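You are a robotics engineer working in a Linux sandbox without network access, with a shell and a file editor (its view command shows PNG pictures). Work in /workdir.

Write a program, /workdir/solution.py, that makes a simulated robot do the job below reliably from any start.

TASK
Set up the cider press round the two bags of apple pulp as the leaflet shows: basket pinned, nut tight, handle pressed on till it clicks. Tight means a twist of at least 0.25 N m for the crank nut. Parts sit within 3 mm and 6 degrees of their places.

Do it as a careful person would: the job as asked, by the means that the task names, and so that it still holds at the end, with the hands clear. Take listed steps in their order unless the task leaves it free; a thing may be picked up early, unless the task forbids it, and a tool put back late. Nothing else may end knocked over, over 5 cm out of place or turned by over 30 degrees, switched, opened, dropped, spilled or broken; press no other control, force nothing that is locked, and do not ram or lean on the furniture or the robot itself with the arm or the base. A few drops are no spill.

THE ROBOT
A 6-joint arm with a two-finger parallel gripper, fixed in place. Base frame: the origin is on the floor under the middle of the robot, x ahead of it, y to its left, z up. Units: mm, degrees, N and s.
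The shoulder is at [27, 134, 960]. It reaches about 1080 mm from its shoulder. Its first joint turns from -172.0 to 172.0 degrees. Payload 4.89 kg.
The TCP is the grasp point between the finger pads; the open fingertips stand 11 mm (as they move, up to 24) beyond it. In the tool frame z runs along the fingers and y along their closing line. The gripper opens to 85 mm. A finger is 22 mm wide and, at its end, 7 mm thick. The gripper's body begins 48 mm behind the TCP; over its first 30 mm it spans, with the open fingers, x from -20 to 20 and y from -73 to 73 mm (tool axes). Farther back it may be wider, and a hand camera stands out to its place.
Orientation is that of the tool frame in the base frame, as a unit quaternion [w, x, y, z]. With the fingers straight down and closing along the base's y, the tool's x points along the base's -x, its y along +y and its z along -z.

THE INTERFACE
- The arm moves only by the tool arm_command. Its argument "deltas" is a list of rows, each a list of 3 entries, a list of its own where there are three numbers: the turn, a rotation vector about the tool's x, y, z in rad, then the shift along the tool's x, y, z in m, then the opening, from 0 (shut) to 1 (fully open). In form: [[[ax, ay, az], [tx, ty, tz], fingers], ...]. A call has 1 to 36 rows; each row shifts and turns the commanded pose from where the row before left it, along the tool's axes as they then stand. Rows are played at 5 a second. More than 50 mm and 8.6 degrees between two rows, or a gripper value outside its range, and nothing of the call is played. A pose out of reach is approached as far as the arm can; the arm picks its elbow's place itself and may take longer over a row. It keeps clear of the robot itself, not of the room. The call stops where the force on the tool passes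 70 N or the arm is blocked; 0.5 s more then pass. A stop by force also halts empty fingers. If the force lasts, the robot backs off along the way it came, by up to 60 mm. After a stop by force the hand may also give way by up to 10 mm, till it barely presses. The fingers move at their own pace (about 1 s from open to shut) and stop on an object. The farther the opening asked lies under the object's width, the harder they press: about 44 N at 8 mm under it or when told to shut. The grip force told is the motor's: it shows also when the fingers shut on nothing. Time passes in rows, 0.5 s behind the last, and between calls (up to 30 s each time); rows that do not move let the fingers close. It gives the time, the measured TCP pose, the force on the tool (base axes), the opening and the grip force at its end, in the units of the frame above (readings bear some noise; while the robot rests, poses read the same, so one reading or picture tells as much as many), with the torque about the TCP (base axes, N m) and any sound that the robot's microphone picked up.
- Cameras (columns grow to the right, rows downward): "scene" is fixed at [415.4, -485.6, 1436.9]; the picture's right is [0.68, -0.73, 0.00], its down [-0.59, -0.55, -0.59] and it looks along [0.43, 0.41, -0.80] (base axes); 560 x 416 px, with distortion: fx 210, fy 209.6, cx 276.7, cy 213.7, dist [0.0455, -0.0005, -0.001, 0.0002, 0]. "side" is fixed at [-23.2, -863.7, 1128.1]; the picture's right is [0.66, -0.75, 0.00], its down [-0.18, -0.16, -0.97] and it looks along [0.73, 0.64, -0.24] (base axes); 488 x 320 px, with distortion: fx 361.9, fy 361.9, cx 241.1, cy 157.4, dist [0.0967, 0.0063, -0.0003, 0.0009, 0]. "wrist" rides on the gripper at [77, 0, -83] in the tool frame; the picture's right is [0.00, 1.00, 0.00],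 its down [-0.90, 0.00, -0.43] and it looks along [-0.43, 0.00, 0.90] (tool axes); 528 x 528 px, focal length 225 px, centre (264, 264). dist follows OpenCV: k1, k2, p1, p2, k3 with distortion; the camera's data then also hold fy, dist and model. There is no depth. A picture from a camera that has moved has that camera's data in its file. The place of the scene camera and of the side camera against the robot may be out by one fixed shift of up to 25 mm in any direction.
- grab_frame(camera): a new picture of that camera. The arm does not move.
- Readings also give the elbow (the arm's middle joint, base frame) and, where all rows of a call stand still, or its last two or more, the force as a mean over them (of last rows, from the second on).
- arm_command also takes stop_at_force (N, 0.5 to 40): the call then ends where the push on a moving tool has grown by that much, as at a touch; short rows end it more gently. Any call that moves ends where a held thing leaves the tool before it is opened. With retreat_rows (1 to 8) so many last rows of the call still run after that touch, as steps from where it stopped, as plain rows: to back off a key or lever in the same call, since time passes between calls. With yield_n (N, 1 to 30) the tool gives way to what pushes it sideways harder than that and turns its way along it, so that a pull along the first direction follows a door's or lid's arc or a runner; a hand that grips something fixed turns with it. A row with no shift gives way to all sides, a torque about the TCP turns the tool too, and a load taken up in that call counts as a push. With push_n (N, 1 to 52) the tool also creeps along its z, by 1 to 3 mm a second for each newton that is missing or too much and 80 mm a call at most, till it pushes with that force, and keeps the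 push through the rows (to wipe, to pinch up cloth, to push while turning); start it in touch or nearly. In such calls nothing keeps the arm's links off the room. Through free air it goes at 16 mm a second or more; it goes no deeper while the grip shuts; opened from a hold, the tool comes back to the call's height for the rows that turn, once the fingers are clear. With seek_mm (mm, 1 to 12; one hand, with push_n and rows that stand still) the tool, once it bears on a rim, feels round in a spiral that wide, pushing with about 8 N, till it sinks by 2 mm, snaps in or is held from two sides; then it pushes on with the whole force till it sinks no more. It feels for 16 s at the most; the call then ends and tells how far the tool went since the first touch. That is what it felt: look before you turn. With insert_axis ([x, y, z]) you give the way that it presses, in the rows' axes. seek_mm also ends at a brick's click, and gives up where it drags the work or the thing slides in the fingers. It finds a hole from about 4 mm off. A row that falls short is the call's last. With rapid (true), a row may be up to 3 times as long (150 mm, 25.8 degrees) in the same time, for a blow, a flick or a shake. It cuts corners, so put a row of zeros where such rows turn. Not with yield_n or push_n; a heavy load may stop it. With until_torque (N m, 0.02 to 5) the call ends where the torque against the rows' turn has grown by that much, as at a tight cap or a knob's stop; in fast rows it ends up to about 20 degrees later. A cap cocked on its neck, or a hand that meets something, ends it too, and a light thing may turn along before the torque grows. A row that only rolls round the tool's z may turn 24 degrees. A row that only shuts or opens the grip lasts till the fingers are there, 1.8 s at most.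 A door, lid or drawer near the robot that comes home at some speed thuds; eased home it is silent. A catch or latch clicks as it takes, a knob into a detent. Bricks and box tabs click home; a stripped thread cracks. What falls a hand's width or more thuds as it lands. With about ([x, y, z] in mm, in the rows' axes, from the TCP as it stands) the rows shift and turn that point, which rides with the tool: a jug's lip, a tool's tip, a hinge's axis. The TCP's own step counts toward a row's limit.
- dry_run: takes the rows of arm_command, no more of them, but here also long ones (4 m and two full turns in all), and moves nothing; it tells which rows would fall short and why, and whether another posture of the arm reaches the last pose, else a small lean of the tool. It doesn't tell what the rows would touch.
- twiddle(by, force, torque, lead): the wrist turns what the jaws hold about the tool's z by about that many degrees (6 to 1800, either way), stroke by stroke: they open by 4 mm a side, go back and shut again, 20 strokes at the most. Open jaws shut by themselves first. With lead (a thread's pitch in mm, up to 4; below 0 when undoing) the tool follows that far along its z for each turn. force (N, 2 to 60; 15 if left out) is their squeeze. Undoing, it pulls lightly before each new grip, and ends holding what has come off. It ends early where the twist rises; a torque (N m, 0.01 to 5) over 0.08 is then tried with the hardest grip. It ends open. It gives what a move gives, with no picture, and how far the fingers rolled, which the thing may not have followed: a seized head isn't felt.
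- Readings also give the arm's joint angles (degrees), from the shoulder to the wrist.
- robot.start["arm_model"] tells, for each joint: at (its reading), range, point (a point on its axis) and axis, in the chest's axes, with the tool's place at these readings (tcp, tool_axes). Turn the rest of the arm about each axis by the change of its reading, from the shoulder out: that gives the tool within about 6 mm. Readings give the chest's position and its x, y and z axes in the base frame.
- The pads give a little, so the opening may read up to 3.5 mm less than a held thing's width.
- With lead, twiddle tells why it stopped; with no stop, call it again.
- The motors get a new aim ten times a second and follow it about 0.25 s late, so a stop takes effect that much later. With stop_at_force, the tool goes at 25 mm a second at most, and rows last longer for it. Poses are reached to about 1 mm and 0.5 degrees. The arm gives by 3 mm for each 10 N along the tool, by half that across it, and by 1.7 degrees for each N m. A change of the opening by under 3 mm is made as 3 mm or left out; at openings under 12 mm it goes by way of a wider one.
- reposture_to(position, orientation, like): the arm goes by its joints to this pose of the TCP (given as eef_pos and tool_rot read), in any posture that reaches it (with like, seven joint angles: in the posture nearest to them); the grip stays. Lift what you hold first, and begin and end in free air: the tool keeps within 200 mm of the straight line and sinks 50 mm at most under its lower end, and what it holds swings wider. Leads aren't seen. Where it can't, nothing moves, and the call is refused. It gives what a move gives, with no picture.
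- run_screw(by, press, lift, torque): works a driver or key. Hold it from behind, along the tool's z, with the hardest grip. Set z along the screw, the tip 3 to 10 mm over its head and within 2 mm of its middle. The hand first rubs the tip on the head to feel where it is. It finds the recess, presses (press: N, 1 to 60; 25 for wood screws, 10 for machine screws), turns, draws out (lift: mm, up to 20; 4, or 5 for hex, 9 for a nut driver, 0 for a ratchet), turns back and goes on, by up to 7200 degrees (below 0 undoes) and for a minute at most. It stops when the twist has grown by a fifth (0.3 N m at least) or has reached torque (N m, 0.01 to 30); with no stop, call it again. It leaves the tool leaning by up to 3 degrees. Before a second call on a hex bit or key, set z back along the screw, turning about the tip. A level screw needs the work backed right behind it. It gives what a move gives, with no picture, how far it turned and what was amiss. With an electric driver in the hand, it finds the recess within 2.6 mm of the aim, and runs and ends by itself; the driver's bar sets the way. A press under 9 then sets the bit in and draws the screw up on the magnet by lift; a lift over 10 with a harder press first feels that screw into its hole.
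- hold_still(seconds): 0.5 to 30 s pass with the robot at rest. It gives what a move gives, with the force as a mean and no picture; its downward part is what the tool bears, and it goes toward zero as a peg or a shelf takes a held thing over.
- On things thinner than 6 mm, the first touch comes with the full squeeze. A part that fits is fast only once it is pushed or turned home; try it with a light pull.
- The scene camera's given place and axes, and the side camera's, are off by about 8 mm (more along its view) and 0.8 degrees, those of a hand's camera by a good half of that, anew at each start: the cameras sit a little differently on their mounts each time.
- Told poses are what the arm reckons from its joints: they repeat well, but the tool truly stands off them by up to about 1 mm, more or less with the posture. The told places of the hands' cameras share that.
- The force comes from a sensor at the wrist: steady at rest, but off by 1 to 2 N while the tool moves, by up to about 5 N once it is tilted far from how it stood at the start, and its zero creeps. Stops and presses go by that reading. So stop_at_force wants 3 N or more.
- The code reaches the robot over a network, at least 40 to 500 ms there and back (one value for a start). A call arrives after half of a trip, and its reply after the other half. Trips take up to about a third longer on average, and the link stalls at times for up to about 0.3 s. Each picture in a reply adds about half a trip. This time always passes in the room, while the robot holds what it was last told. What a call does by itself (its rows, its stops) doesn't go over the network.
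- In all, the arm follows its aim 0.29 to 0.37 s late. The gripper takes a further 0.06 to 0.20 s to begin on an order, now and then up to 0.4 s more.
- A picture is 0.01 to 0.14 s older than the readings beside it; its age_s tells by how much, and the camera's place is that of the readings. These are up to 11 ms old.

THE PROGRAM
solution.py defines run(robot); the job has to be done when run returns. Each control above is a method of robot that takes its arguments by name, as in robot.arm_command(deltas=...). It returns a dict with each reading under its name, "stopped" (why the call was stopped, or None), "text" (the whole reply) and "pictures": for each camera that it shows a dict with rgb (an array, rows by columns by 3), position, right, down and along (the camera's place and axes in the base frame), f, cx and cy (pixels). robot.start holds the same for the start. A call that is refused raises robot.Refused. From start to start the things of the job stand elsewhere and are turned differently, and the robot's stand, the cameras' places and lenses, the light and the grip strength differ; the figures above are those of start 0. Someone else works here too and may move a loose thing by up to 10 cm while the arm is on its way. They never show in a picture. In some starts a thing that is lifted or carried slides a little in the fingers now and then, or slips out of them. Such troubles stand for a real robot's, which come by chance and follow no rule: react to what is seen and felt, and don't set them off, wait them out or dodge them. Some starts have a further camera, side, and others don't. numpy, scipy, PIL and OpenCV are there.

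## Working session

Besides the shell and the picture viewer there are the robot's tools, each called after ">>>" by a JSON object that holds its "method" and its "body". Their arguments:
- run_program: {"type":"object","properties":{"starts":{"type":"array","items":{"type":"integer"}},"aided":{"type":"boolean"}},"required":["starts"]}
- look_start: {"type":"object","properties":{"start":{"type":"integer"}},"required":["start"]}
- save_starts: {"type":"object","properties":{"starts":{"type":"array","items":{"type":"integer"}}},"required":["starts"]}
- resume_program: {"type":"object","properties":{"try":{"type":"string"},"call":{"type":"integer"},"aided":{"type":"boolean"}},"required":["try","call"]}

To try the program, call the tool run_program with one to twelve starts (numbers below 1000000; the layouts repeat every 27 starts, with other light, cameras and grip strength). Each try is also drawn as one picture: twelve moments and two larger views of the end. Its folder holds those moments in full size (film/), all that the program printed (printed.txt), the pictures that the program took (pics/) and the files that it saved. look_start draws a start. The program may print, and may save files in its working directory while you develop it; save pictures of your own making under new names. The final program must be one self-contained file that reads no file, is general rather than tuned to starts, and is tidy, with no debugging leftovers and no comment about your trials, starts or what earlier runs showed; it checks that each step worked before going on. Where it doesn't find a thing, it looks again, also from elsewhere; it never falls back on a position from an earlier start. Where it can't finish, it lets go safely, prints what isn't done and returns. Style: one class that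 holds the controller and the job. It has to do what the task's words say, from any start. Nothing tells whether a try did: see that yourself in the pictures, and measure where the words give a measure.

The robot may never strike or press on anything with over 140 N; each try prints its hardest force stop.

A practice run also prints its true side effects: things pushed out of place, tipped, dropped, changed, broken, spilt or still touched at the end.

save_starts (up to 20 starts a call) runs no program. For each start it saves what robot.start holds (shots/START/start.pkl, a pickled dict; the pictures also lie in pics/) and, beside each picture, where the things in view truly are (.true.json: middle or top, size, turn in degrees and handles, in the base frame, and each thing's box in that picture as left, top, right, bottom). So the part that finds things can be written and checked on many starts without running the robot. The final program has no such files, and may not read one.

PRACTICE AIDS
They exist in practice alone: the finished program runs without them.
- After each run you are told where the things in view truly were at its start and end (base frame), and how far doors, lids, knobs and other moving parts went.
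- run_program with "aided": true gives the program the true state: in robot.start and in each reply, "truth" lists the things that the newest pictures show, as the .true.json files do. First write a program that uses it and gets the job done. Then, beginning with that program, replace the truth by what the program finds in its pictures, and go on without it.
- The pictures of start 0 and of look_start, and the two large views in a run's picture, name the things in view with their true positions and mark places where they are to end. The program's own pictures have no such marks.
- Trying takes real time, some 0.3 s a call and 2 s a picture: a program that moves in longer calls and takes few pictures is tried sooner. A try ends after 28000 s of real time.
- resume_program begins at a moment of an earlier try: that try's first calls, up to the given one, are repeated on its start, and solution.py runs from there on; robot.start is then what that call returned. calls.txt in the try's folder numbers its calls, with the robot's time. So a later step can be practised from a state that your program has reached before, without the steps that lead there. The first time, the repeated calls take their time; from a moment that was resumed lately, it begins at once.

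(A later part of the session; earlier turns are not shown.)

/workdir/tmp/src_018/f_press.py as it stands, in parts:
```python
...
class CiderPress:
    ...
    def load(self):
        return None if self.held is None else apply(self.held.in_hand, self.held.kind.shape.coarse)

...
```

```bash
cd /workdir; sed -n 270,540p src/g_handle.py
```

```text
            length, wanted = 0, max(50, radius - 860)
            while (length < wanted and intrusion(others, CLEAR, points - (length + 10) * out + (0, 0, 1)) < 0
                   and cv2.pointPolygonTest(self.area, tuple((middle - (length + 10) * out)[:2]), True) > 0
                   and np.isfinite(effort(shift(*-(length + 10) * out) @ tool, opening, others))):
                length += 10
            depth = np.ptp(points @ out)
            cost = effort(tool, opening, self.heights()) + max(0, wanted - length) / 15 + abs(yaw - bearing) / 30 + depth / 15
            if length >= 30 and cost < best[0]:
                best = (cost, tool, -length * out)
        _, tool, pull = best
        NOTE("draw in", thing.kind.name, _, pull)
        if tool is None:
            return False
        self.jaws = 85.0
        self.travel(self.above(tool, 55))
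        if self.confirm(thing, self.look()):
            self.set_jaws(opening)
            if self.feel(tool, 6, 2.4):
                self.feel(shift(*pull) @ tool, 15, 0)
                thing.pose = shift(*self.tool[:2, 3] - tool[:2, 3], 0) @ thing.pose
                self.glide(shift(*-3 * unit(pull)) @ self.aim)
            self.glide(raised(self.aim, 55))
            self.relocate([thing])
        return True

    def push_bag(self, step):
        """Slides a bag home with both fingertips against its round side."""
        opening, heights, place = 30, self.heights(step.thing), self.place_of(step)
        back, options = shift(*place[:3, 1] * (self.misfit(step)[0][1] + 4)), []
        for side, lean in product((1, -1), (0, 10, 20, -10, -20)):
            tool = place @ pointing(-90 * side, lean * side)
            edge = (-11 * side, 0, fingertip(opening) - (20 if lean < 0 else 0))
            tool[:3, 3] = apply(place, (0, 54.7, 22 if lean >= 0 else 48)) - tool[:3, :3] @ edge
            options.append((effort(tool, opening, heights) + effort(back @ tool, opening, heights) + (lean < 0), tool))
        cost, tool = min(options, key=lambda o: o[0])
        NOTE("push bag", cost)
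        if np.isfinite(cost):
            self.jaws = opening
            self.travel(self.above(back @ tool, 35))
            if self.feel(back @ tool, 5, 0):
                self.feel(tool, 8, 20)
                self.glide(back @ tool, 4)
                step.thing.pose = place
            self.glide(self.above(back @ tool, 45))
            self.set_jaws(85)

    def press_down(self, step, forces):
        """Presses on a part's top with the shut fingertips, harder each time, till it is down or has clicked.
        Tells how far its top then stands over where it should."""
        thing, place = step.thing, self.place_of(step)
        top, heights = shift(*place[:2, 3], place[2, 3] + thing.kind.shape.vertices[:, 2].max()), self.heights(thing)
        tools = [top @ pointing(yaw, lean) @ shift(11 * np.sign(lean), 0, -fingertip(0))
                 for yaw in range(0, 360, 15) for lean in (0, 10, -10, 20, -20)]
        tool = min(tools, key=lambda t: effort(raised(t, 1.5), 0, heights) + abs(roll_of(t) - roll_of(self.aim)) / 400 + 60 * (1 + t[2, 2]))
        self.jaws = 0.0
        self.travel(self.above(tool, 25))
        self.feel(raised(tool, -5), 4, 9)
        for force in forces:
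            if self.clicks if step.kind == "handle" else self.tool[2, 3] < tool[2, 3] + 1.5:
                break
            if self.tool[2, 3] < tool[2, 3] - 3.5:
                break
            if force > 40:
                self.play([self.aim] * 10, push_n=force)
            else:
                self.feel(raised(tool, -0.7 * force), force, 40)
        proud = self.tool[2, 3] - tool[2, 3]
        NOTE("pressed", self.tool[:3, 3] - tool[:3, 3])
        self.aim = self.tool
        self.glide(self.above(tool, 45))
        self.set_jaws(85)
        thing.pose = shift(*place[:3, 3]) @ turn("z", heading(thing.pose[:, 0]))
        return proud

    def regrip_nut(self, nut):
        """Opens, lifts the hand over the crank, turns back by half turns and takes the hub again."""
        back = 180 * int((roll_of(self.aim) + ROLL) / 180)
        nut.in_hand = turn("z", back) @ nut.in_hand
        low, self.held = nut.pose @ inv(nut.in_hand), None
        self.set_jaws(nut.width + 12)
        high = raised(low, 33)
        self.play(between(self.aim, high @ turn("z", back), 17) + [high @ turn("z", a) for a in range(back - 20, -1, -20)] + [high])
        self.settle()
        down = self.feel(low, 8, 0)
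        if down:
            self.set_jaws(nut.width - 12)
        self.held = nut
        if not down or abs(self.reply["opening"] - nut.width) > 3:
            raise self.Slipped

    def screw(self, nut):
        """Runs the held nut down the spindle by half turns till it is tight."""
        zero, height = self.reply["wrist_torque"][2], None
        for _ in range(24):
            start, span = self.aim, max(5, ROLL - 25 - roll_of(self.aim))
            free = self.play([start @ turn("z", a) for a in np.linspace(0, span, math.ceil(span / 8.2) + 1)[1:]], push_n=5, until_torque=0.15)
            self.aim, now = self.tool, self.tool @ nut.in_hand
            height = now[2, 3] - self.table if height is None else max(PLATE_TOP, height - PITCH * span / 360)
            NOTE("stroke", "%.0f" % span, "z %.1f %.1f" % (height, now[2, 3] - self.table))
            nut.pose = shift(*self.pan.pose[:2, 3], self.table + height) @ turn("z", heading(now[:, 0]))
            nut.in_hand = turn("z", heading(nut.in_hand[:, 0])) @ turn("x", 180) @ shift(0, 0, -fingertip(NUT_HUB) - 2)
            while not free and roll_of(self.aim) < ROLL:
                self.play([self.aim @ turn("z", 3)])
                if self.reply["wrist_torque"][2] - zero > TIGHT_TORQUE:
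                    return
            self.regrip_nut(nut)
        raise self.Unfinished("the crank nut doesn't get tight")

    def find_crank(self, nut):
        """Finds which way the crank points; tells whether the nut is down on the thrust plate."""
        pic = self.look()
        self.follow(self.pan, [pic])
        seat, stiffness = shift(*self.pan.pose[:2, 3], self.table + PLATE_TOP), freedom((0.5, 0.5, 1), (0.05, 0.05, 10))
        fits = [fit([pic], nut.kind.shape, seat @ turn("z", heading(nut.pose[:, 0]) + a), stiffness, self.scene(nut), (8, 5, 4, 3, 2, 2))
                for a in range(-32, 33, 8)]
        pose, quality, count = max(fits, key=lambda f: f[1])
        NOTE("crank %.2f" % quality, count, (inv(self.pan.pose) @ pose)[:3, 3], heading(pose[:, 0]), heading(nut.pose[:, 0]))
        nut.pose = pose
        return quality > 0.35 and abs(pose[2, 3] - seat[2, 3]) < 2.5

    # ------------------------------------------------------------ the job

    def finish(self, step, merit):
        """Nudges or presses home a part that lies at its place and was seen there with this merit.
        If it then isn't home, the step is open again."""
        thing = step.thing
        for _ in range(3):
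            offset, angle = self.misfit(step)
            if step.kind == "bag" and merit > 0.1 and 1.5 < offset[1] < 17 and abs(offset[2]) < 3:
                self.push_bag(step)
                merit = self.inspect(step)
        offset, angle = self.misfit(step)
        if step.kind == "pin":
            there = home = merit > 0.4 and offset[2] < 1.5 or -2.5 < self.press_down(step, (5, 15, 30)) < 2
        elif step.kind == "handle":
            self.press_down(step, (20, 40, 52))
            there = home = self.clicks > 0
        else:
            there, home = merit > 0.1, np.linalg.norm(offset) < 2.1 and angle < 4.5
        if not there:
            self.relocate([thing])
        elif not home:
            NOTE("NOT HOME")
            self.unseat(thing)

    def on_axis(self, thing, step, play):
        """Whether a thing stands upright within so many mm of the vertical through a step's place."""
        off = inv(self.place_of(step)) @ thing.pose
        return off[2, 2] > 0.98 and np.linalg.norm(off[:2, 3]) < play and -20 < off[2, 3] < 14

    def move(self, thing, grasp, goal):
        """Takes a thing and puts it at the goal, or else down on the table."""
        if not self.take(thing, grasp):
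            return
        origin = [make_goal(resting(thing.kind, thing.pose, self.table), landings())] if self.lies_flat(thing) else []
        if not (goal.kind == "nut" and self.on_axis(thing, goal, 2.5)):
            if not self.lift() and origin:
                NOTE("put back")
                self.set_aside(*origin)
                return
            self.clicks = 0
            if not self.bring(goal):
                thing.misses.append(grasp.tool)
                at_press = self.from_spindle(thing) < 120
                self.set_aside(*origin)
                if at_press:
                    self.audit()
                return
        if goal.kind is None:
            self.leave_at(goal)
            return
        if goal.kind == "nut":
            self.screw(thing)
        goal.thing, thing.step = thing, goal
        self.let_go()
        if goal.kind != "nut":
            self.finish(goal, self.inspect(goal))
        elif not self.find_crank(thing):
            self.relocate([thing])

    def recover(self, thing, step):
        """Finds a thing that has left the fingers, and sees what it did to the press."""
        self.held, thing.pose = None, self.tool @ thing.in_hand
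        NOTE("SLIPPED", thing.kind.name, (inv(self.pan.pose) @ thing.pose)[:3, 3])
        near = self.from_spindle(thing) < 120 + thing.kind.shape.radius
        self.set_jaws(min(85, thing.width + 10))
        self.glide(self.above(self.aim, 40))
        self.relocate([thing])
        if thing.pose is not None and step is not None and step.kind != "nut":
            if self.on_axis(thing, step, 17 if step.kind == "bag" else 3):
                step.thing, thing.step = thing, step
                self.finish(step, 1)
        if near:
            self.audit()

    def shift_one(self, things, step):
        """Moves the handiest of the things toward the step's place, or with no step to the table."""
        plans = [(*self.plan(thing, step), thing) for thing in things]
        cost, grasp, goal, thing = min(plans, key=lambda plan: plan[0])
        if grasp is not None:
            NOTE("=====", step and step.label, "cost %.1f" % cost, "lean %.0f" % np.degrees(np.arccos(min(1, -(thing.pose @ grasp.tool)[2, 2]))), "w", grasp.width, grasp.tool[:3, 3], goal is not step and (goal.label, self.place_of(goal)[:3, 3]))
            try:
                self.move(thing, grasp, goal)
            except self.Slipped:
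                self.recover(thing, step)
            return
        seated = [s.thing for s in self.steps if s.thing is not None]
        if self.from_spindle(thing) < 95 and thing.step is None and 1 < len(seated) < len(self.steps) - 1:
            NOTE("STUCK", thing.kind.name)
            self.shift_one(seated[-1:], None)
        elif not self.draw_in(thing):
            raise self.Unfinished(f"the {thing.kind.name} can't be taken where it lies")

    def advance(self, step):
        """One move toward a step: takes off what covers its place, clears what has strayed onto the press,
        or brings its part."""
        later = self.steps[[s is step for s in self.steps].index(True):]
        covers = [s.thing for s in later if s.thing is not None and step.kind not in (s.kind, "pin")]
        if covers and covers[-1].kind.name in ("nut", "handle"):
            raise self.Unfinished(f"the {step.label} has shifted under the tight nut")
        if self.lost(step.kind):
            self.relocate(self.lost(step.kind))
        loose = [t for t in self.things if t.step is None and t.pose is not None and t.kind.grips]
        strays = [t for t in loose if t.kind.name != step.kind and self.from_spindle(t) < 95]
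        parts = [t for t in loose if t.kind.name == step.kind]
        if covers or strays:
            self.shift_one(covers[-1:] or strays, None)
        elif parts:
            self.shift_one([t for t in parts if not self.lies_flat(t)] or parts, step)
        else:
            raise self.Unfinished(f"the {step.label} isn't to be found")

    def assemble(self):
        """Works at the first open step till there is none left, also after a last look at the press."""
        moves = dict.fromkeys([step.label for step in self.steps], 0)
        while todo := [step for step in self.steps if step.thing is None]:
            moves[todo[0].label] += 1
            if moves[todo[0].label] > 14:
                raise self.Unfinished(f"the {todo[0].label} can't be got into place")
            self.advance(todo[0])
            if all(step.thing is not None for step in self.steps):
                self.audit()

    def withdraw(self):
        """Puts down what the hand still holds, and takes the open hand up and away from the press."""
        with suppress(self.Unfinished, self.Slipped):
            if self.held is not None and self.from_spindle(self.held) > 15:
                self.set_aside()
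        with suppress(self.Slipped):
            if self.held is not None:
                self.feel(raised(self.aim, -200), 5, 0)
                self.let_go()
        self.held, self.jaws = None, 85.0
        if self.pan is not None:
            self.glide(self.above(self.aim, 20))
            self.view(heading(self.middle - SHOULDER), 450, self.table + 350)

    def run(self):
        try:
            self.survey()
            self.assemble()
        except (self.Unfinished, self.robot.Refused) as trouble:
            print(f"Stopped: {trouble}.")
        self.withdraw()
        undone = [step.label for step in self.steps if step.thing is None]
        print("Not in place: " + ", ".join(undone) + "." if undone else "The press is set up: basket pinned, nut tight, handle clicked on.")
```

```bash
cd /workdir; cat dev/t_inhand.py; echo ------; cat dev/t_slides.py; echo -----; cat dev/lg.sh; ls runs | tail -30
```

```text
# collects in-hand pictures with the pose from the grasp, and features of close and wide fits
__name__='x'; exec(open('/workdir/dev/t_slides.py').read())
def NOTE(*a): pass
def pic_of(r,k):
    s=r['shots'][k]; return make_picture(r['log'][s['call']][2]['pictures']['wrist'],s['opening'],s['mount'])
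def cases(d):
    r,H=held_runs(d)
    for label,k0,ks in H:
        T0=tool_of(r,k0); st=r['shots'][k0].get('after') or r['shots'][k0]['things']
        kind=kind_of(label) if label!='None' else None
        if kind is None: continue
        j=min((i for i,(n,p) in enumerate(st) if n==kind and p is not None),key=lambda i:distance(st[i][1],T0))
        g=inv(T0)@st[j][1]; t0=truth_near(r,k0,kind)
        if t0 is None: continue
        p0=apply(inv(T0),t0['centre']); seq=[]
        for k,txt in ks:
            t=truth_near(r,k,kind); T=tool_of(r,k); s=r['shots'][k].get('after') or r['shots'][k]['things']
            if t is None: continue
            dp=apply(inv(T),t['centre'])-p0; dt=t['tilt']-np.degrees(np.arccos(min(1,(T@g)[2,2])))
            seq.append(dict(k=k,T=T,dp=dp,dt=dt,truth=t,scene=[(SH[n],p) for i,(n,p) in enumerate(s) if i!=j and p is not None],width=r['shots'][k]['opening']))
        yield r,kind,k0,g,seq
def score(pic,S,P,scene,reach):
    idx=visible_edges(pic,S,P,scene)
    return edge_equations(pic,S,P,idx,reach)[1].sum() if len(idx) else 0,len(idx)
if sys.argv[1]!='lib':
  out=[]
  for d in sys.argv[2:]:
    for r,kind,k0,g,seq in cases('/workdir/runs/'+d):
        S=SH[kind]
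        for c in seq[:4]:
            pic=pic_of(r,c['k']); T=c['T']; axes=T[:3,:3]; before=T@g; scene=c['scene']
            before=fit([pic],S,before,freedom((.1,1,.1),(.1,.1,1.5),axes),scene,(5,3,3))[0]
            firm, loose = freedom((1, 0.4, 1), (0.7, 1, 0.7), axes), freedom((2, 0.5, 2), (1.5, 4, 1.5), axes)
            pads=T@shift(0,0,fingertip(c['width'])-6)
            cl=fit([pic],S,before,firm,scene,(5,3,3,2,2))
            ways=product((0,4,9),(0,-8,8,-18,18),(0,-4,4) if S.radius>55 else (0,))
            W=[fit([pic],S,raised(pads@turn('y',sw)@turn('z',sp)@inv(pads)@before,-sk),loose,scene,(12,9,6,4,3,2,2)) for sk,sw,sp in ways]
            def desc(f):
                ch=inv(pads)@f[0]@inv(before)@pads
                return dict(q=f[1],n=f[2],L=score(pic,S,f[0],scene,6)[0],move=ch[:3,3],rot=np.degrees(Rotation.from_matrix(ch[:3,:3]).as_rotvec()),err=np.linalg.norm(apply(f[0],S.middle)-c['truth']['centre']),terr=np.degrees(np.arccos(min(1,f[0][2,2])))-c['truth']['tilt'])
            out.append(dict(run=d,kind=kind,k=c['k'],dp=c['dp'],dt=c['dt'],same=desc((before,*(lambda s:(s[0]/max(s[1],1),s[1]))(score(pic,S,before,scene,2)))),close=desc(cl),wide=[desc(w) for w in W]))
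  pickle.dump(out,open(sys.argv[1],'wb'))
------
# true in-hand motion of held things vs. what was believed
exec(open('/workdir/dev/lib.py').read())
import re
def held_runs(d):
    r=pickle.load(open(d+'/rec.pkl','rb')); log=open(d+'/log.txt').read().split('\n')
    calls={s['call']:k for k,s in enumerate(r['shots'])}; out=[]; cur=None; label=None
    for l in log:
        m=re.match(r' *(\d+) +[\d.]+ +(.*)',l)
        if not m: continue
        n,t=int(m[1]),m[2]
        if t.startswith('====='): label=t[6:].split(' cost')[0]
        if t.startswith('at grasp'): cur=[label,calls[n],[]]; out.append(cur)
        if t.startswith('in hand') and n in calls: cur[2].append((calls[n],t))
    return r,[o for o in out if o[2]]
def tool_of(r,k):
    p=r['log'][r['shots'][k]['call']][2]['pictures']['wrist']
    return frame(np.array([p['right'],p['down'],p['along']]).T,p['position'])@inv(CAMERA)
def truth_near(r,k,kind):
    T=tool_of(r,k); c=[t for t in r['log'][r['shots'][k]['call']][2].get('truth') or [] if NAMES.get(t['name'])==kind]
    return min(c,key=lambda t:np.linalg.norm(t['centre']-T[:3,3])) if c else None
def kind_of(label):
    for k in ('grid','bag','black','red','pin','board','block','plate','nut','handle'):
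        if k in label: return {'black':'black half','red':'red half'}.get(k,k)
if __name__=='__main__':
  for d in sorted(glob.glob(f'/workdir/runs/{sys.argv[1]}*')):
    r,H=held_runs(d)
    for label,k0,ks in H:
        kind=kind_of(label)
        if kind not in sys.argv[2].split(','): continue
        t0=truth_near(r,k0,kind); T0=tool_of(r,k0); p0=apply(inv(T0),t0['centre']); line=[]; show=False
        for k,txt in ks:
            t=truth_near(r,k,kind); T=tool_of(r,k)
            if t is None: continue
            dp=apply(inv(T),t['centre'])-p0
            up0=np.array([0,0,1.]) 
            st=r['shots'][k].get('after') or r['shots'][k]['things']; P=min((p for n,p in st if n==kind and p is not None),key=lambda p:distance(p,T))
            err=np.linalg.norm(apply(P,SH[kind].middle)-t['centre']); tb=np.degrees(np.arccos(min(1,P[2,2])))
            show|=np.linalg.norm(dp)>2.2 or err>2.2 or abs(tb-t['tilt'])>4
            line.append('#%d(%.0f,%.0f|e%.0f t%d/%.0f)'%(k,dp[0],dp[2],err,t['tilt'],tb))
        if show: print(d[-2:],kind,' '.join(line[:6]))
-----
#!/bin/bash
# usage: lg.sh RUN from to [a]   log lines of those calls; a = with arm calls
awk -v a=$2 -v b=$3 '$1>=a && $1<=b' /workdir/runs/$1/log.txt | grep -v "refit\|snap [0-9]" | { if [ -z "$4" ]; then grep -v "    arm "; else cat; fi; } | sed -E 's/^ *([0-9]+) +[0-9.]+ +/\1 /; s/  +/ /g; s/\[ /[/g; s/ \]/]/g' | awk '/ pic [0-9]+$/{p=" #"$3; next} {print $0 p; p=""}' | cut -c1-150
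011_start41
012_start41
013_start41
014_start41
015_start41
016_start42
016_start43
016_start44
016_start45
016_start46
016_start47
016_start48
016_start49
016_start50
016_start55
016_start57
016_start61
017_start46
018_start42
018_start43
018_start46
018_start47
018_start48
018_start50
018_start54
018_start56
018_start57
018_start58
018_start59
018_start61
```

```bash
cd /workdir; cat dev/rep.py; ls dev; cat dev/load.py 2>/dev/null | head -40
```

```text
# usage: rep.py PREFIX   one-line report per run: final errors by truth + events
import sys,glob,pickle,re,numpy as np
def wrap(a,p=360): return (a+p/2)%p-p/2
PL={'drain grid':[(0,0,47,None)],'apple pulp bag':[(0,29.7,69.7,0),(0,-29.7,69.7,180)],'black basket half':[(0,30.8,71,0)],'red basket half':[(0,-30.8,71,180)],
 'basket pin':[(82.2,0,87.5,None),(-82.2,0,87.5,None)],'pressing board':[(0,30,111,0),(0,-30,111,180)],'press block':[(28,0,122,'s'),(-28,0,122,'s')],'thrust plate':[(0,0,144,None)]}
for d in sorted(glob.glob(f'/workdir/runs/{sys.argv[1]}*')):
    try: r=pickle.load(open(d+'/rec.pkl','rb'))
    except Exception as e: print(d,e); continue
    log=open(d+'/log.txt').read(); last={}
    for n,k,o in r['log']:
        T=o.get('truth') or []
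        pan=[t for t in T if t['name']=='press pan']
        if not pan: continue
        a=np.radians(pan[0]['yaw']); R=np.array([[np.cos(a),-np.sin(a)],[np.sin(a),np.cos(a)]]); c=np.array(pan[0]['centre'][:2])-R@(0,-12.85)
        for t in T:
            if t['name'] in PL:
                p=np.r_[R.T@(np.array(t['centre'][:2])-c),t['centre'][2]-735]
                j=int(np.argmin([np.linalg.norm(p-q[:3]) for q in PL[t['name']]])); q=PL[t['name']][j]
                if np.linalg.norm(p-q[:3])<25: last[t['name'],j]=(p-q[:3],0 if q[3] is None else wrap(t['yaw']-pan[0]['yaw'],180) if q[3]=='s' else wrap(t['yaw']-pan[0]['yaw']-q[3]),t['tilt'])
            if t['name'] in('crank nut','crank handle'): last[t['name']]=t['centre'][2]-735
    bad=[f"{k[0].split()[-1]}{k[1]}{np.round(v[0],1)}{v[1]:.0f}/{v[2]}" for k,v in last.items() if isinstance(k,tuple) and (np.linalg.norm(v[0])>float(sys.argv[2] if len(sys.argv)>2 else 2.1) or abs(v[1])>3 or v[2]>3)]
    ev=[m for m in re.findall(r"^ *(\d+) +[\d.]+ (SLIPPED \w+|INJECTED|relocate .*|put back|not found|draw in \w+|TRAVEL STOPPED|no landing|pressed|MISSED|AMISS .*|NOT HOME|STUCK .*|BASE GONE)",log,re.M) if m[1]!='pressed']
    sl=[(m[0],) for m in re.findall(r"^ *(\d+) +[\d.]+ in hand \S+ \S+ \S+ \d+ \[(.*?)\] \[(.*?)\]",log,re.M) if np.linalg.norm(np.array(m[1].split(),float))>2.2 or np.linalg.norm(np.array(m[2].split(),float))>4]
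    pr=open(d+'/printed.txt').read().strip().split('\n')
    print(d.split('/')[-1],f"n={sum(isinstance(k,tuple) for k in last)} nut {last.get('crank nut')} hdl {last.get('crank handle')} snap={log.count('heard: snap')} takes={log.count('=====')} retry={log.count('lowered')-log.count('landing [')}",'|',' '.join(bad),'|',' '.join(a+':'+b for a,b in ev),'| slides',' '.join(s[0] for s in sl),'|',pr[-2][-70:] if len(pr)>1 else pr)
base.py
colstats.py
e1.py
e2.py
e3.py
e4.py
ed.py
geo.py
kin.py
lg.sh
lib.py
m_job.py
m_reach.py
m_survey.py
measure.py
measure2.py
mk.sh
models.py
parfit.py
rep.py
show.py
t_hunt.py
t_inhand.py
t_plan.py
t_search.py
t_slides.py
t_survey.py
t_why.py
top.py
wrap.py
```

```bash
cd /workdir; cat dev/lib.py; python3 - <<'P'
import pickle
r=pickle.load(open('runs/018_start46/rec.pkl','rb'))
for n,k,o in r['log'][60:200]:
    if o.get('truth'):
        print([t for t in o['truth'] if 'bag' in t['name']][:1]); break
P
dev/lg.sh 018_start46 70 140 a
```

```text
import glob,pickle,sys,time
exec(''.join(open(f).read() for f in sorted(glob.glob('/workdir/src/[a-y]_*.py'))))
np.set_printoptions(precision=2,suppress=True,linewidth=170)
import os
KIT=make_kit(); SH={k:v.shape for k,v in KIT.items()}
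make_kit=lambda:KIT
NAMES={'press pan':'pan','drain grid':'grid','apple pulp bag':'bag','black basket half':'black half','red basket half':'red half','basket pin':'pin','pressing board':'board','press block':'block','thrust plate':'plate','crank nut':'nut','crank handle':'handle','leaflet':'leaflet'}
def truth_pose(t):
    k=NAMES[t['name']]; m=SH[k].middle.copy()
    if k=='pan': m[2]=85.5
    if k=='leaflet': return shift(*t['centre'][:2],735)@turn('z',t['yaw']+90)@shift(-19,0,0)
    return shift(*t['centre'])@turn('z',t['yaw'])@(turn('y',t['tilt']) if t['tilt']>30 else np.eye(4))@shift(*-m)
def overlay(pic,items,crop=None,size=400):
    pts=[pixels(pic,apply(pic.view@P,S.points[visible_edges(pic,S,P,[x for x in items if x[1] is not P])])) for S,P in items]
    if crop is None: c=np.array([264,230.]); h=264
    else:
        uv=pts[crop] if len(pts[crop]) else np.array([[164,164],[364,364.]]); c=(uv.min(0)+uv.max(0))/2; h=max(35,(uv.max(0)-uv.min(0)).max()/2+12)
    k=size/2/h; M=np.array([[k,0,size/2-k*c[0]],[0,k,size/2-k*c[1]]])
    im=cv2.warpAffine(pic.soft[:,:,::-1],M,(size,size),flags=cv2.INTER_CUBIC); im=(255*np.clip(im/230,0,1)**.75).astype(np.uint8)
    for j,uv in enumerate(pts):
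        for u in uv@M[:,:2].T+M[:,2]: cv2.circle(im,tuple(np.round(u*16).astype(int)),10,(0,255,0) if j==crop or crop is None else (255,255,0),-1,cv2.LINE_AA,4)
    return np.ascontiguousarray(im[::-1,::-1])
def sheet(ims,cols,name='/workdir/tmp/s1.png'):
    ims=list(ims)
    while len(ims)%cols: ims.append(ims[0]*0)
    cv2.imwrite(name,np.vstack([np.hstack(ims[i:i+cols]) for i in range(0,len(ims),cols)]))
[{'name': 'apple pulp bag', 'centre': [958.0, 218.0, 761.0], 'size': [113.0, 54.0, 52.0], 'yaw': 94.0, 'tilt': 0, 'foot_top_z': [735.0, 787.0]}]
70 arm 26 {'stop_at_force': 6} 945.8 -181.5 853.8 F -0.2 0.4 -1.3 T 0.04 o 54.3 13.3 q7 82.8 
71 in hand 0.50 (0.51; 1) 118 [-1. 0. 0.9] [0.6 3.4 -0.4] #28
71 pan 0.50 529 [-0. -0.1 -0.] 0.09
72 arm 2 945.7 -178.9 853.8 F 0.1 0.2 -1.2 T 0.03 o 54.3 13.3 q7 83.9 
73 arm 7 {'stop_at_force': 5} 946.0 -179.8 833.8 F -0.3 0.1 -1.1 T 0.08 o 54.3 13.2 q7 83.9 
73 lowered [0 0] [-0.2 -1.6 -0.2]
74 arm 1 946.0 -179.8 833.9 F -0.3 0.1 0.8 T 0.07 o 60.8 0.0 q7 83.9 
75 arm 5 946.1 -179.6 853.4 F -0.6 0.3 0.2 T 0.07 o 60.8 0.0 q7 83.9 
76 arm 6 945.8 -179.6 937.2 F -0.3 0.2 0.2 T 0.04 o 60.8 0.0 q7 83.9 
77 arm 1 945.8 -179.6 937.1 F -0.1 0.1 0.2 T 0.03 o 84.7 0.1 q7 83.9 
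78 pan 0.56 692 [-0.1 0.1 0.] -0.03 #29
78 misfit back bag 0.60 0.51 152 [-0.4 -3.3 -0.1] 0.06337230511206826
78 NOT HOME
78 ===== back bag cost 3.8 lean 10 w 54.8 [-24.7 30.2 49.9] False
79 arm 25 944.2 -183.9 883.7 F 0.2 0.2 0.7 T 0.03 o 84.7 0.1 q7 -98.4 
80 arm 2 945.1 -182.4 884.1 F 0.3 -0.1 -0.3 T 0.01 o 84.7 0.1 q7 -98.2 
81 confirm bag 0.75 0.72 124 0.7 #30
81 confirm black half 0.69 0.35 171 0.5
81 confirm board 0.90 0.84 151 0.2
81 confirm board 0.88 0.77 247 0.2
81 confirm pin 0.83 0.75 105 1.3
82 arm 1 945.1 -182.5 884.1 F 0.3 0.2 -0.3 T 0.02 o 68.8 0.1 q7 -98.2 
83 arm 3 948.7 -183.7 858.7 F 0.6 0.5 0.6 T 0.0 o 68.8 0.1 q7 -98.3 
84 arm 8 {'stop_at_force': 6} 948.3 -183.6 828.6 F 0.2 0.1 0.0 T 0.02 o 68.8 0.0 q7 -98.3 
85 at grasp 0.61 124 [-0.2 -0.1 0.] 0.2 tool off [1. 0.2 -0.1] #31
86 arm 1 948.3 -183.6 828.7 F 0.4 0.2 0.6 T 0.03 o 54.7 16.0 q7 -98.3 
86 width 54.8 54.7
87 arm 19 922.3 -178.1 969.3 F 0.2 0.1 -2.1 T 0.01 o 55.5 17.9 q7 -98.0 
88 in hand 0.53 (0.61; 1) 122 [-0.8 -0.4 2.6] [1.8 -4.4 -0.5] #32
88 landing [0. 0. 0.] 10
89 arm 3 941.7 -182.8 973.4 F -0.1 -0.3 -2.0 T 0.04 o 55.5 17.9 q7 -96.6 
90 in hand 0.59 (0.53; 1) 124 [1. -0.3 -0.5] [0.3 -0.3 1.5] #33
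90 pan 0.55 380 [0.6 -0.1 0.] -0.42
91 arm 2 942.1 -183.0 973.6 F 0.3 -0.1 -1.7 T 0.01 o 55.5 17.4 q7 -97.6 
92 arm 25 {'stop_at_force': 6} 943.1 -183.5 853.6 F 0.2 0.0 -1.8 T 0.04 o 55.5 17.6 q7 -97.7 
93 in hand 0.49 (0.59; 0) 98 [0.2 0.1 -0.3] [0.1 0.1 0.] #34
93 pan 0.53 561 [0.2 0.1 0.] -0.21
94 arm 2 943.7 -184.4 854.2 F 0.6 -0.4 -2.1 T 0.04 o 55.5 17.6 q7 -96.1 
95 arm 2 943.4 -184.0 854.5 F 6.5 -2.8 -2.2 T 0.2 o 55.5 17.7 q7 -96.7 
96 arm 7 {'stop_at_force': 5} 943.4 -184.0 846.5 F 4.0 0.2 -2.7 T 0.09 o 55.5 17.3 q7 -96.7 row 5: the force on the tool chang
96 lowered [0 0] [1.3 -0.4 11.]
97 arm 2 943.4 -183.7 849.4 F 6.0 -0.9 -4.5 T 0.17 o 55.5 17.5 q7 -96.9 
98 in hand 0.48 (0.49; 0) 95 [0.2 -0. -0.2] [0.1 0.2 0.2] #35
98 pan 0.48 572 [0.2 0. 0.1] -0.08
99 arm 2 943.5 -183.7 850.0 F 11.3 -2.9 -5.5 T 0.3 o 55.5 17.6 q7 -96.3 
100 arm 6 {'stop_at_force': 5} 943.5 -183.2 850.1 F 9.0 -0.5 -4.1 T 0.23 o 55.5 17.7 q7 -96.5 row 3: the force on the tool chang
100 lowered [0 0] [1.4 0.5 14.6]
101 arm 2 943.5 -183.9 852.5 F 9.0 -1.1 -5.6 T 0.24 o 55.5 17.2 q7 -96.1 
102 in hand 0.49 (0.48; 0) 97 [0.2 0. -0.3] [0.1 0.2 -0.] #36
102 pan 0.50 564 [0. -0.1 0.] -0.03
103 arm 2 943.5 -183.9 852.7 F 11.7 0.7 -5.6 T 0.27 o 55.5 17.4 q7 -96.2 
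104 arm 7 {'stop_at_force': 5} 943.6 -184.0 852.0 F 6.5 -0.5 -4.1 T 0.16 o 55.5 17.2 q7 -95.9 row 3: the force on the tool chang
104 lowered [1.3 0.] [0.3 -0.2 16.5]
105 arm 2 943.4 -184.2 854.9 F 11.5 -0.6 -6.6 T 0.29 o 55.5 16.9 q7 -96.2 
106 in hand 0.46 (0.49; 0) 97 [0.4 0. -0.4] [0.1 0.2 0.1] #37
106 pan 0.51 561 [0.1 -0. 0.] -0.03
107 arm 2 940.6 -184.0 856.4 F 12.4 -2.1 -5.0 T 0.29 o 55.5 16.7 q7 -96.2 
108 arm 7 {'stop_at_force': 5} 943.0 -184.1 856.4 F 5.2 -0.6 -2.8 T 0.19 o 55.5 16.9 q7 -96.5 row 3: the force on the tool chang
108 lowered [-1.3 0.] [2.3 -0.4 21.]
109 arm 2 943.1 -183.9 860.0 F 4.9 -0.5 -3.9 T 0.15 o 55.5 17.2 q7 -96.5 
110 in hand 0.54 (0.46; 1) 96 [1.4 -0.2 -0.8] [0. 3.2 0.4] #38
110 pan 0.54 550 [-0.1 -0. 0.] 0.06
111 arm 2 942.8 -182.9 861.2 F 8.2 -4.5 -2.5 T 0.26 o 55.5 16.9 q7 -97.4 
112 arm 8 {'stop_at_force': 5} 942.8 -182.0 860.3 F 6.1 -2.5 -4.2 T 0.21 o 55.1 16.4 q7 -97.4 row 3: the force on the tool chang
112 lowered [0. 1.3] [0.9 0.1 25.4]
113 arm 2 942.8 -182.0 862.3 F 9.1 -2.0 -5.8 T 0.29 o 55.1 16.3 q7 -97.5 
114 in hand 0.53 (0.54; 1) 95 [1.3 -0.2 -0.7] [0. 3.6 0.1] #39
114 pan 0.53 559 [-0. -0. 0.] 0.08
115 arm 2 942.5 -182.2 863.1 F 11.7 2.1 -5.1 T 0.27 o 55.1 16.8 q7 -97.1 
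116 arm 2 941.9 -184.5 864.7 F 12.6 3.6 -3.9 T 0.22 o 55.1 16.6 q7 -97.2 
117 arm 9 {'stop_at_force': 5} 942.6 -185.2 863.6 F 1.0 -0.5 -2.5 T 0.02 o 55.1 16.2 q7 -97.3 row 4: the force on the tool chang
117 lowered [-0. -1.3] [0.8 -0.4 28.5]
118 arm 2 942.9 -185.2 867.1 F 0.4 0.0 -2.2 T 0.02 o 55.1 16.5 q7 -97.3 
119 in hand 0.49 (0.53; 1) 98 [1. -0.1 -0.8] [0.1 5.6 0.2] #40
119 pan 0.50 545 [0.1 0.1 0.] -0.11
119 landing [0. 0. 0.] 10
120 arm 6 941.2 -183.6 973.6 F 0.5 -0.2 -2.6 T 0.02 o 55.1 15.8 q7 -97.5 
121 in hand 0.48 (0.49; 0) 122 [0.1 -0.1 -0.1] [-0.1 0.5 -0.] #41
121 pan 0.57 464 [0.4 -0.6 0.] -0.10
122 arm 2 942.5 -182.9 973.5 F 0.3 -0.5 -2.2 T 0.02 o 55.1 16.2 q7 -97.4 
123 arm 25 {'stop_at_force': 6} 943.1 -182.6 907.1 F 3.0 -2.1 -2.2 T 0.09 o 54.3 14.4 q7 -97.6 row 16: the force on the tool chan
123 lowered [1.7 1.7] [0.3 0.6 72.1]
124 arm 2 942.7 -182.3 910.6 F 0.8 -0.2 -2.4 T 0.01 o 54.3 14.4 q7 -97.7 
125 in hand 0.47 (0.48; 0) 106 [0.1 0.1 0.1] [0.1 -0.1 0.4] #42
125 pan 0.54 516 [-0.2 0.4 0.] 0.07
126 arm 2 941.5 -183.7 912.1 F 10.5 3.3 -1.8 T 0.2 o 54.3 14.4 q7 -98.2 
127 arm 2 940.4 -185.6 912.1 F 11.0 4.1 0.3 T 0.17 o 54.3 14.5 q7 -98.1 
128 arm 12 {'stop_at_force': 6} 942.1 -185.9 911.1 F 3.3 -0.8 -3.0 T 0.07 o 54.3 13.6 q7 -98.2 row 3: the force on the tool chang
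128 lowered [-1.7 -1.7] [2.1 0.3 75.9]
129 arm 2 941.4 -185.9 915.4 F 3.7 0.3 -3.6 T 0.08 o 54.3 14.7 q7 -98.3 
130 in hand 0.46 (0.47; 0) 105 [0.1 0. 0.] [0.1 0.1 0.6] #43
130 pan 0.56 506 [-0.2 -0.2 0.] 0.04
131 arm 2 940.9 -184.6 916.2 F 9.4 -5.2 -2.2 T 0.32 o 54.3 14.1 q7 -98.3 
132 arm 2 940.0 -183.0 916.4 F 10.4 -5.9 -0.6 T 0.32 o 54.3 14.1 q7 -98.2 
133 arm 13 {'stop_at_force': 6} 942.0 -181.8 909.8 F 6.1 -1.2 -3.4 T 0.15 o 54.3 14.7 q7 -98.5 row 4: the force on the tool chang
133 lowered [-1.7 1.7] [2.2 0.8 74.7]
134 arm 2 941.6 -182.1 913.2 F 4.0 0.3 -2.9 T 0.08 o 54.3 14.7 q7 -98.4 
135 in hand 0.47 (0.46; 0) 106 [0.6 -0. -0.2] [0. -0. 0.5] #44
135 pan 0.57 508 [0.1 -0.1 0.] -0.03
136 arm 2 942.4 -186.3 913.8 F 0.1 -0.1 -2.4 T 0.01 o 54.3 15.4 q7 -98.1 
137 arm 13 {'stop_at_force': 6} 942.3 -185.8 898.3 F 0.3 -0.1 -2.1 T 0.02 o 54.3 14.7 q7 -98.1 row 6: the force on the tool chang
137 lowered [1.7 -1.7] [-0.9 -0.1 63.5]
138 arm 2 942.6 -185.8 901.2 F 4.8 0.2 -3.9 T 0.13 o 54.3 14.4 q7 -97.9 
139 arm 11 941.6 -186.0 976.0 F 0.1 0.1 -2.6 T 0.01 o 54.3 14.7 q7 -97.7 
139 landing [0. 0. 0.] 0
140 arm 23 880.8 219.3 799.5 F 0.5 -0.4 -2.4 T 0.0 o 54.3 14.5 q7 11.0 
```

```bash
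cd /workdir; for d in runs/018_*; do awk -v r=${d: -2} '/=====/{lab=$4" "$5} /    arm /{f=$0; sub(/.* F /,"",f); sub(/ T.*/,"",f)} /lowered/{n=split($0,a,"[][]"); split(a[4],z," "); if (z[3]>2.5) print r,$1,lab,"off",a[2],"err",a[4],"F",f}' $d/log.txt; done | sed -E 's/  +/ /g' | grep -v "^46 [0-9]* back bag"; python3 dev/rep.py 018 2.0 | cut -c1-330
```

```text
42 159 left pin off 0 0 err -0.5 0.1 20.8 F 1.4 -1.2 -0.3
42 163 left pin off 0 0 err 0.4 0.4 21.6 F 0.4 -1.9 -0.4
42 167 left pin off 1.3 0. err -0.6 -0.5 21.4 F 0.6 -1.5 -0.7
42 171 left pin off -1.3 0. err 0.8 0. 21.6 F 0.2 -1.0 -0.5
42 175 left pin off 0. 1.3 err -0.4 0.7 21.5 F 1.4 -1.2 -0.4
43 315 thrust plate off 0 0 err 0.6 0.4 12.9 F 0.0 -1.1 -3.8
43 476 crank handle off 0 0 err -0. -0.2 10.3 F -0.6 -1.8 0.0
46 571 crank handle off 0 0 err -0.6 0.3 11.2 F -0.9 -2.3 -0.7
46 575 crank handle off 0 0 err -0.2 0.3 10.9 F -2.7 -2.5 0.9
46 579 crank handle off 1.3 0. err 0.3 -0.1 13.2 F -1.3 -1.9 0.5
46 583 crank handle off -1.3 0. err 0.3 -0.7 2.6 F -0.6 -1.7 1.0
48 46 drain grid off 0 0 err -0.6 0.5 43. F 0.0 -1.5 -1.8
50 205 left pin off 0 0 err 0.2 -1.4 4. F -5.0 -2.0 5.1
50 209 left pin off 0 0 err 0.2 -0.5 4.4 F -5.5 -2.0 5.1
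50 213 left pin off 1.3 0. err -0.1 -0.2 4.6 F -5.3 -2.0 4.9
50 217 left pin off -1.3 0. err 1. 0.4 2.9 F -4.7 -2.2 2.8
50 260 right pin off 0 0 err 1. -0.9 12.7 F 1.3 0.1 1.9
50 264 right pin off 0 0 err -0.4 0.2 12.7 F 1.6 -0.3 1.0
50 268 right pin off 1.3 0. err 0.1 -0.4 13.3 F 1.7 0.1 1.9
50 302 right pin off 0 0 err 0.1 1.1 9.9 F 1.6 -0.4 1.8
50 306 right pin off 0 0 err -0. -0.1 10. F 1.6 0.4 1.3
50 310 right pin off 1.3 0. err -0.2 0.1 10.2 F 1.3 -0.5 1.6
50 314 right pin off -1.3 0. err 0.3 0.5 9.7 F 1.4 -0.4 2.3
50 318 right pin off 0. 1.3 err -0.1 -0.3 9.9 F 1.0 -0.5 1.6
50 322 right pin off -0. -1.3 err -0.2 0.7 10. F 1.9 -0.1 1.6
50 326 right pin off 1.7 1.7 err 0. 0.4 10.3 F 0.8 -0.8 1.3
50 330 right pin off -1.7 -1.7 err 0.1 0.1 9.9 F 2.1 0.8 1.8
50 334 right pin off -1.7 1.7 err -0.1 0.1 9.9 F 1.1 -0.3 1.4
54 425 crank handle off 0 0 err -0.3 0.3 9.9 F -0.2 -0.3 1.2
56 316 thrust plate off 0 0 err 0.3 0.4 16.8 F 0.9 -0.2 -3.3
56 428 crank handle off 0 0 err 0.2 0.5 12. F -1.5 -1.3 -2.1
56 432 crank handle off 0 0 err 0.2 0.1 10.7 F -1.2 -1.1 -2.4
56 436 crank handle off 1.3 0. err 0.5 -0.1 12.3 F -1.8 -0.8 -2.0
56 440 crank handle off -1.3 0. err 0. -0.5 10.9 F -1.2 -1.4 -2.1
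56 444 crank handle off 0. 1.3 err -0.2 -0.2 11.5 F -1.5 -1.3 -2.4
58 605 crank handle off 0 0 err 0.1 -0.7 8. F 1.0 -0.2 0.3
58 609 crank handle off 0 0 err 0.3 -0.2 9.3 F 1.5 -0.1 -0.9
58 615 crank handle off 1.3 0. err 0.1 0.6 10.3 F 1.3 -0.5 -0.6
58 619 crank handle off -1.3 0. err 0.1 -0. 11.1 F 0.7 -0.1 -1.3
58 623 crank handle off 0. 1.3 err -0.1 -0. 11.6 F 1.5 -0.1 -0.7
58 627 crank handle off -0. -1.3 err -0.2 0.2 9. F 1.1 -1.0 -1.7
58 633 crank handle off 1.7 1.7 err -0.6 -0.8 11.5 F 0.5 -0.7 -1.4
58 637 crank handle off -1.7 -1.7 err 0.7 1. 9.9 F 1.0 -0.1 -1.1
58 643 crank handle off -1.7 1.7 err 0.2 -0.5 11.9 F 1.4 0.1 0.1
59 243 right pin off 0 0 err 0.2 0.1 4.4 F 2.5 -5.9 4.2
61 446 crank handle off 0 0 err -0.9 0.6 12.1 F 2.2 2.0 0.4
61 450 crank handle off 0 0 err -0.2 0.1 3.2 F 1.4 2.7 1.5
018_start42 n=12 nut 169.0 hdl 192.0 snap=1 takes=18 retry=0 | bag0[ 0.  -2.2  0.3]1/0 | 200:relocate ['pin'] | slides 83 177 180 321 492 | The press is set up: basket pinned, nut tight, handle clicked on.
018_start43 n=12 nut 169.0 hdl 192.0 snap=1 takes=19 retry=-2 |  | 135:SLIPPED red 137:relocate ['red half'] 327:relocate ['nut'] 341:SLIPPED nut 343:relocate ['nut'] 357:SLIPPED nut 359:relocate ['nut'] | slides 289 | The press is set up: basket pinned, nut tight, handle clicked on.
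018_start46 n=12 nut 169.0 hdl 192.0 snap=1 takes=20 retry=9 | bag0[-1.8 -2.6  0.3]1/0 bag1[-0.7 -2.2  0.3]0/0 block1[-0.8 -1.8  0. ]0/0 | 78:NOT HOME 220:SLIPPED black 222:relocate ['black half'] 317:relocate ['pin'] | slides 66 88 119 219 245 | The press is set up: basket pinned, nut tight, handle clicked on.
018_start47 n=12 nut 169.0 hdl 192.0 snap=1 takes=19 retry=-2 | pin0[0.7 1.8 0.5]0/0 | 40:MISSED 43:relocate ['grid'] 166:put back 227:relocate ['pin'] | slides 166 205 457 | The press is set up: basket pinned, nut tight, handle clicked on.
018_start48 n=12 nut 169.0 hdl 192.0 snap=1 takes=17 retry=-3 | bag0[-0.  -2.2  0.3]1/0 block1[-0.1 -2.5  0. ]0/0 | 156:put back 347:SLIPPED nut 349:relocate ['nut'] | slides 156 218 269 329 | The press is set up: basket pinned, nut tight, handle clicked on.
018_start50 n=12 nut 169.0 hdl 192.0 snap=1 takes=19 retry=12 | bag1[-1.4 -1.5  0.3]-1/0 pin1[ 0.2 -3.   0.5]0/0 pin0[0.5 2.  0.5]0/0 board1[-0.7 -1.9  0. ]0/0 | 42:SLIPPED grid 44:relocate ['grid'] 184:put back 442:SLIPPED plate 444:relocate ['plate'] | slides 69 184 270 | The press is set up: basket pinned, nut tight, handle c
018_start54 n=12 nut 169.0 hdl 192.0 snap=1 takes=17 retry=1 | bag0[0.  2.4 0.3]3/0 block1[-1.  -1.9  0. ]0/0 | 278:MISSED 281:relocate ['block'] | slides  | The press is set up: basket pinned, nut tight, handle clicked on.
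018_start56 n=12 nut 169.0 hdl 192.0 snap=1 takes=17 retry=6 | bag0[2.1 0.6 0.3]-3/0 | 58:MISSED 85:relocate ['bag'] | slides  | The press is set up: basket pinned, nut tight, handle clicked on.
018_start57 n=12 nut 169.0 hdl 192.0 snap=1 takes=20 retry=0 | block0[-1. -2.  0.]-1/0 | 78:relocate ['bag'] 181:put back 198:put back 215:put back 232:put back 250:put back 338:draw in block 346:relocate ['block'] | slides 181 198 215 232 250 | The press is set up: basket pinned, nut tight, handle clicked on.
018_start58 n=12 nut 169.0 hdl 192.0 snap=1 takes=23 retry=-1 | block1[-0.5 -2.   0. ]0/0 | 168:relocate ['pin'] 191:put back 208:put back 216:relocate ['pin'] 247:put back 264:put back 374:no landing 561:draw in handle 569:relocate ['handle'] | slides 155 158 160 191 208 247 264 283 366 368 374 611 629 639 | The press is set up
018_start59 n=12 nut 169.0 hdl 192.0 snap=1 takes=20 retry=-1 | block0[ 0.  -2.1  0. ]0/0 | 52:SLIPPED grid 54:relocate ['grid'] 76:SLIPPED grid 78:relocate ['grid'] 279:MISSED 282:relocate ['board'] 364:SLIPPED plate 366:relocate ['plate'] | slides  | The press is set up: basket pinned, nut tight, handle clicked on.
018_start61 n=12 nut 169.0 hdl 192.0 snap=1 takes=17 retry=0 | bag0[-2.3  0.5  0.3]-2/0 pin0[-1.7  2.   0.5]0/0 block0[-0.   2.6  0. ]0/0 | 263:NOT HOME | slides 253 | The press is set up: basket pinned, nut tight, handle clicked on.
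```

```bash
cd /workdir; dev/lg.sh 018_start50 128 372 | grep -v "confirm\| pan 0\|width" | cut -c1-120
```

```text
130 misfit front bag 0.43 0.42 164 [0.4 0.6 0.2] 0.14545772731423628
130 ===== black basket half cost 1.7 lean 15 w 7.8 [-43.4 47.4 88.2] False
136 at grasp 0.67 566 [0.2 0.1 0.] 0.0 tool off [-0.9 0.1 -0.5] #46
139 in hand 0.59 (0.67; 1) 537 [-0.5 0.5 0.3] [-0.3 0. -2.6] #47
139 landing [0. 0. 0.] 0
141 in hand 0.54 (0.59; 1) 515 [-0.6 0.6 0.1] [-0.3 0.2 -2.4] #48
144 in hand 0.40 (0.54; 1) 325 [-0.6 0.8 0.8] [0.2 0.9 -2.7] #49
146 lowered [0 0] [0.3 0.2 0.2]
151 misfit black basket half 0.51 0.44 446 [-0.2 -0.1 -0.1] 0.34504966778625645
151 ===== red basket half cost 1.0 lean 0 w 7.8 [0. 64.2 86.2] False
158 at grasp 0.67 519 [-0.1 -0.2 0.] 0.0 tool off [-0.1 -0.4 0.3] #52
161 in hand 0.60 (0.67; 0) 443 [-0.1 0.3 0.2] [0.2 0. -0.4] #53
161 landing [0. 0. 0.] 0
163 in hand 0.52 (0.60; 0) 444 [-0.2 0.2 0.2] [0.1 0.1 -0.4] #54
166 in hand 0.51 (0.52; 0) 406 [-0.2 0.2 0.3] [0.1 0.2 -0.3] #55
169 lowered [0 0] [-0.4 0.2 0.1]
174 misfit red basket half 0.53 0.47 604 [0.5 0.5 -0.] 0.14254629428529803
174 ===== left pin cost 5.6 lean 25 w 14.8 [-21. -0. 37.] False
181 at grasp 0.44 140 [-0. -0. -0.] 0.2 tool off [0. -0.1 0.5] #58
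184 in hand 0.43 (0.44; 1) 90 [-5.7 -0.3 7.1] [0.1 0.5 -0.3] #59
184 put back
184 landing [0. 0. 0.] 0
186 in hand 0.59 (0.43; 0) 92 [0. -0.2 -0.1] [0. 0.1 -0.] #60
188 lowered [0 0] [-0.1 -0.1 -1.3]
192 ===== left pin cost 5.6 lean 25 w 14.8 [-21. 0. 37.] False
198 at grasp 0.34 140 [0.1 0.2 0.] 0.5 tool off [0. -0.4 0.3] #62
201 in hand 0.36 (0.34; 0) 88 [0.4 0.3 0.3] [-0.1 0.1 0.1] #63
201 landing [0. 0. 3.] 0
203 in hand 0.38 (0.36; 0) 89 [0.5 -0. 0.] [-0. -0. 0.] #64
205 lowered [0 0] [0.2 -1.4 4.]
207 in hand 0.31 (0.38; 1) 55 [-0.5 0.2 0.7] [-0. 2.2 -0.1] #65
209 lowered [0 0] [0.2 -0.5 4.4]
211 in hand 0.27 (0.31; 0) 56 [-0.1 0.2 0.1] [-0. 0.1 0.] #66
213 lowered [1.3 0.] [-0.1 -0.2 4.6]
215 in hand 0.26 (0.31; 0) 56 [0.2 0.1 0.3] [-0. 0. 0.] #67
217 lowered [-1.3 0.] [1. 0.4 2.9]
219 in hand 0.23 (0.31; 0) 63 [0.5 0. 0.3] [-0. -0. 0.] #68
221 lowered [0. 1.3] [-0.4 -1.2 2.3]
226 misfit left pin 0.40 0.35 86 [0.3 -0.6 -0.] 0.25782911163656236
228 pressed [-0.3 1.3 0.6]
230 ===== right pin cost 5.9 lean 0 w 14.8 [-18.7 -0. 31.5] (None, array([603.3, -277.1, 742.5]))
236 at grasp 0.56 140 [0.5 -0.2 -0.] 0.4 tool off [0.4 -0. -0.5] #71
239 in hand 0.36 (0.56; 0) 85 [-0.1 0.1 0.3] [-0. 0.2 0.1] #72
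239 landing [0. 0. 0.] 0
241 in hand 0.42 (0.36; 0) 84 [-0.2 0.2 0.3] [-0. 0.2 0.1] #73
243 lowered [0 0] [1. -0.3 -0.2]
247 ===== right pin cost 3.3 lean 60 w 14.8 [-15.9 0. 43.9] False
253 at grasp 0.33 106 [-0.1 -0.1 -0.] 0.2 tool off [-0.9 -0.1 -0.2] #75
256 in hand 0.45 (0.33; 0) 62 [0.2 -0. 0.2] [0. 0.2 -0.] #76
256 landing [0. 0. 3.] 0
258 in hand 0.42 (0.45; 0) 62 [0.3 0.1 0.2] [-0.1 -0. 0.1] #77
260 lowered [0 0] [1. -0.9 12.7]
262 in hand 0.42 (0.42; 1) 56 [-0.4 0.4 0.5] [-0.2 1.8 0.1] #78
264 lowered [0 0] [-0.4 0.2 12.7]
266 in hand 0.44 (0.42; 0) 53 [-0.2 0.2 -0.3] [-0.1 -0. 0.1] #79
268 lowered [1.3 0.] [0.1 -0.4 13.3]
270 in hand 0.43 (0.44; 1) 54 [-0.2 0.3 -0.6] [-0.1 7.5 0.1] #80
271 landing [0. 0. 0.] 0
273 in hand 0.59 (0.43; 0) 65 [-0.1 -0.1 -0.2] [0.1 -0.1 -0.1] #81
275 lowered [0 0] [-0.4 -0.2 0.7]
279 audit
289 audited back bag 0.55 0.41 [-2. 1.1 0.3] 1.0
289 audited front bag 0.49 0.39 [1.2 1.9 0.4] 0.4
289 audited black basket half 0.47 0.88 [-1.6 0.6 -0.1] 2.0
289 audited red basket half 0.50 1.11 [-0.4 0.4 -0.] 0.2
289 audited left pin 0.50 0.38 [-0.1 0.9 -0.1] 0.0
289 ===== right pin cost 3.8 lean 40 w 14.8 [-20. 0. 42.5] False
295 at grasp 0.48 112 [0.2 -0.1 -0.] 0.7 tool off [0.6 -0.1 -0.6] #88
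298 in hand 0.42 (0.48; 0) 69 [-0. -0.1 0.2] [-0. -0. 0.] #89
298 landing [0. 0. 6.] 0
300 in hand 0.51 (0.42; 0) 68 [-0.1 0.1 -0.1] [-0. 0.1 0.] #90
302 lowered [0 0] [0.1 1.1 9.9]
304 in hand 0.47 (0.51; 0) 57 [-0.3 -0. -0.1] [0. 0.1 -0.] #91
306 lowered [0 0] [-0. -0.1 10.]
308 in hand 0.43 (0.47; 0) 56 [-0.3 -0. -0.1] [-0. 0.1 0.] #92
310 lowered [1.3 0.] [-0.2 0.1 10.2]
312 in hand 0.38 (0.43; 0) 57 [-0.1 -0. -0.2] [-0. 0. 0.] #93
314 lowered [-1.3 0.] [0.3 0.5 9.7]
316 in hand 0.35 (0.38; 0) 56 [-0.1 -0. -0.2] [-0. 0. 0.] #94
318 lowered [0. 1.3] [-0.1 -0.3 9.9]
320 in hand 0.40 (0.35; 0) 57 [-0.2 -0.1 -0.3] [0. 0. -0.] #95
322 lowered [-0. -1.3] [-0.2 0.7 10.]
324 in hand 0.39 (0.40; 0) 56 [-0.3 -0. -0.3] [-0. 0.1 0.] #96
326 lowered [1.7 1.7] [0. 0.4 10.3]
328 in hand 0.41 (0.39; 0) 59 [-0.4 -0. -0.3] [-0. 0.1 -0.] #97
330 lowered [-1.7 -1.7] [0.1 0.1 9.9]
332 in hand 0.38 (0.41; 0) 56 [-0.2 -0. -0.3] [-0. 0. 0.] #98
334 lowered [-1.7 1.7] [-0.1 0.1 9.9]
336 in hand 0.31 (0.38; 0) 56 [-0.3 -0. -0.3] [-0. 0. 0.] #99
338 lowered [1.7 -1.7] [0.2 0.6 -0.5]
343 misfit right pin 0.61 0.56 78 [-0.8 1.7 1.1] 0.3619021039093058
343 ===== back board cost 0.1 lean 5 w 13 [-0. 37.6 41.6] False
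349 at grasp 0.73 251 [0.2 -0.2 -0.] 0.1 tool off [0.7 0.5 0.3] #102
352 in hand 0.71 (0.73; 0) 214 [-0.3 0. 0.8] [-0. 0. -0.] #103
352 landing [0. 0. 0.] 0
354 in hand 0.68 (0.71; 0) 214 [-0.4 0. 0.9] [-0. -0.2 0.] #104
357 in hand 0.62 (0.68; 0) 170 [-0.3 0. 0.8] [-0. -0. 0.] #105
359 lowered [0 0] [-0.7 0.9 -0.2]
367 misfit back board 0.44 0.41 208 [0.2 0.2 -0.3] 0.08215355135754976
367 ===== front board cost 0.1 lean 5 w 13 [-0. 37.6 41.6] False
```

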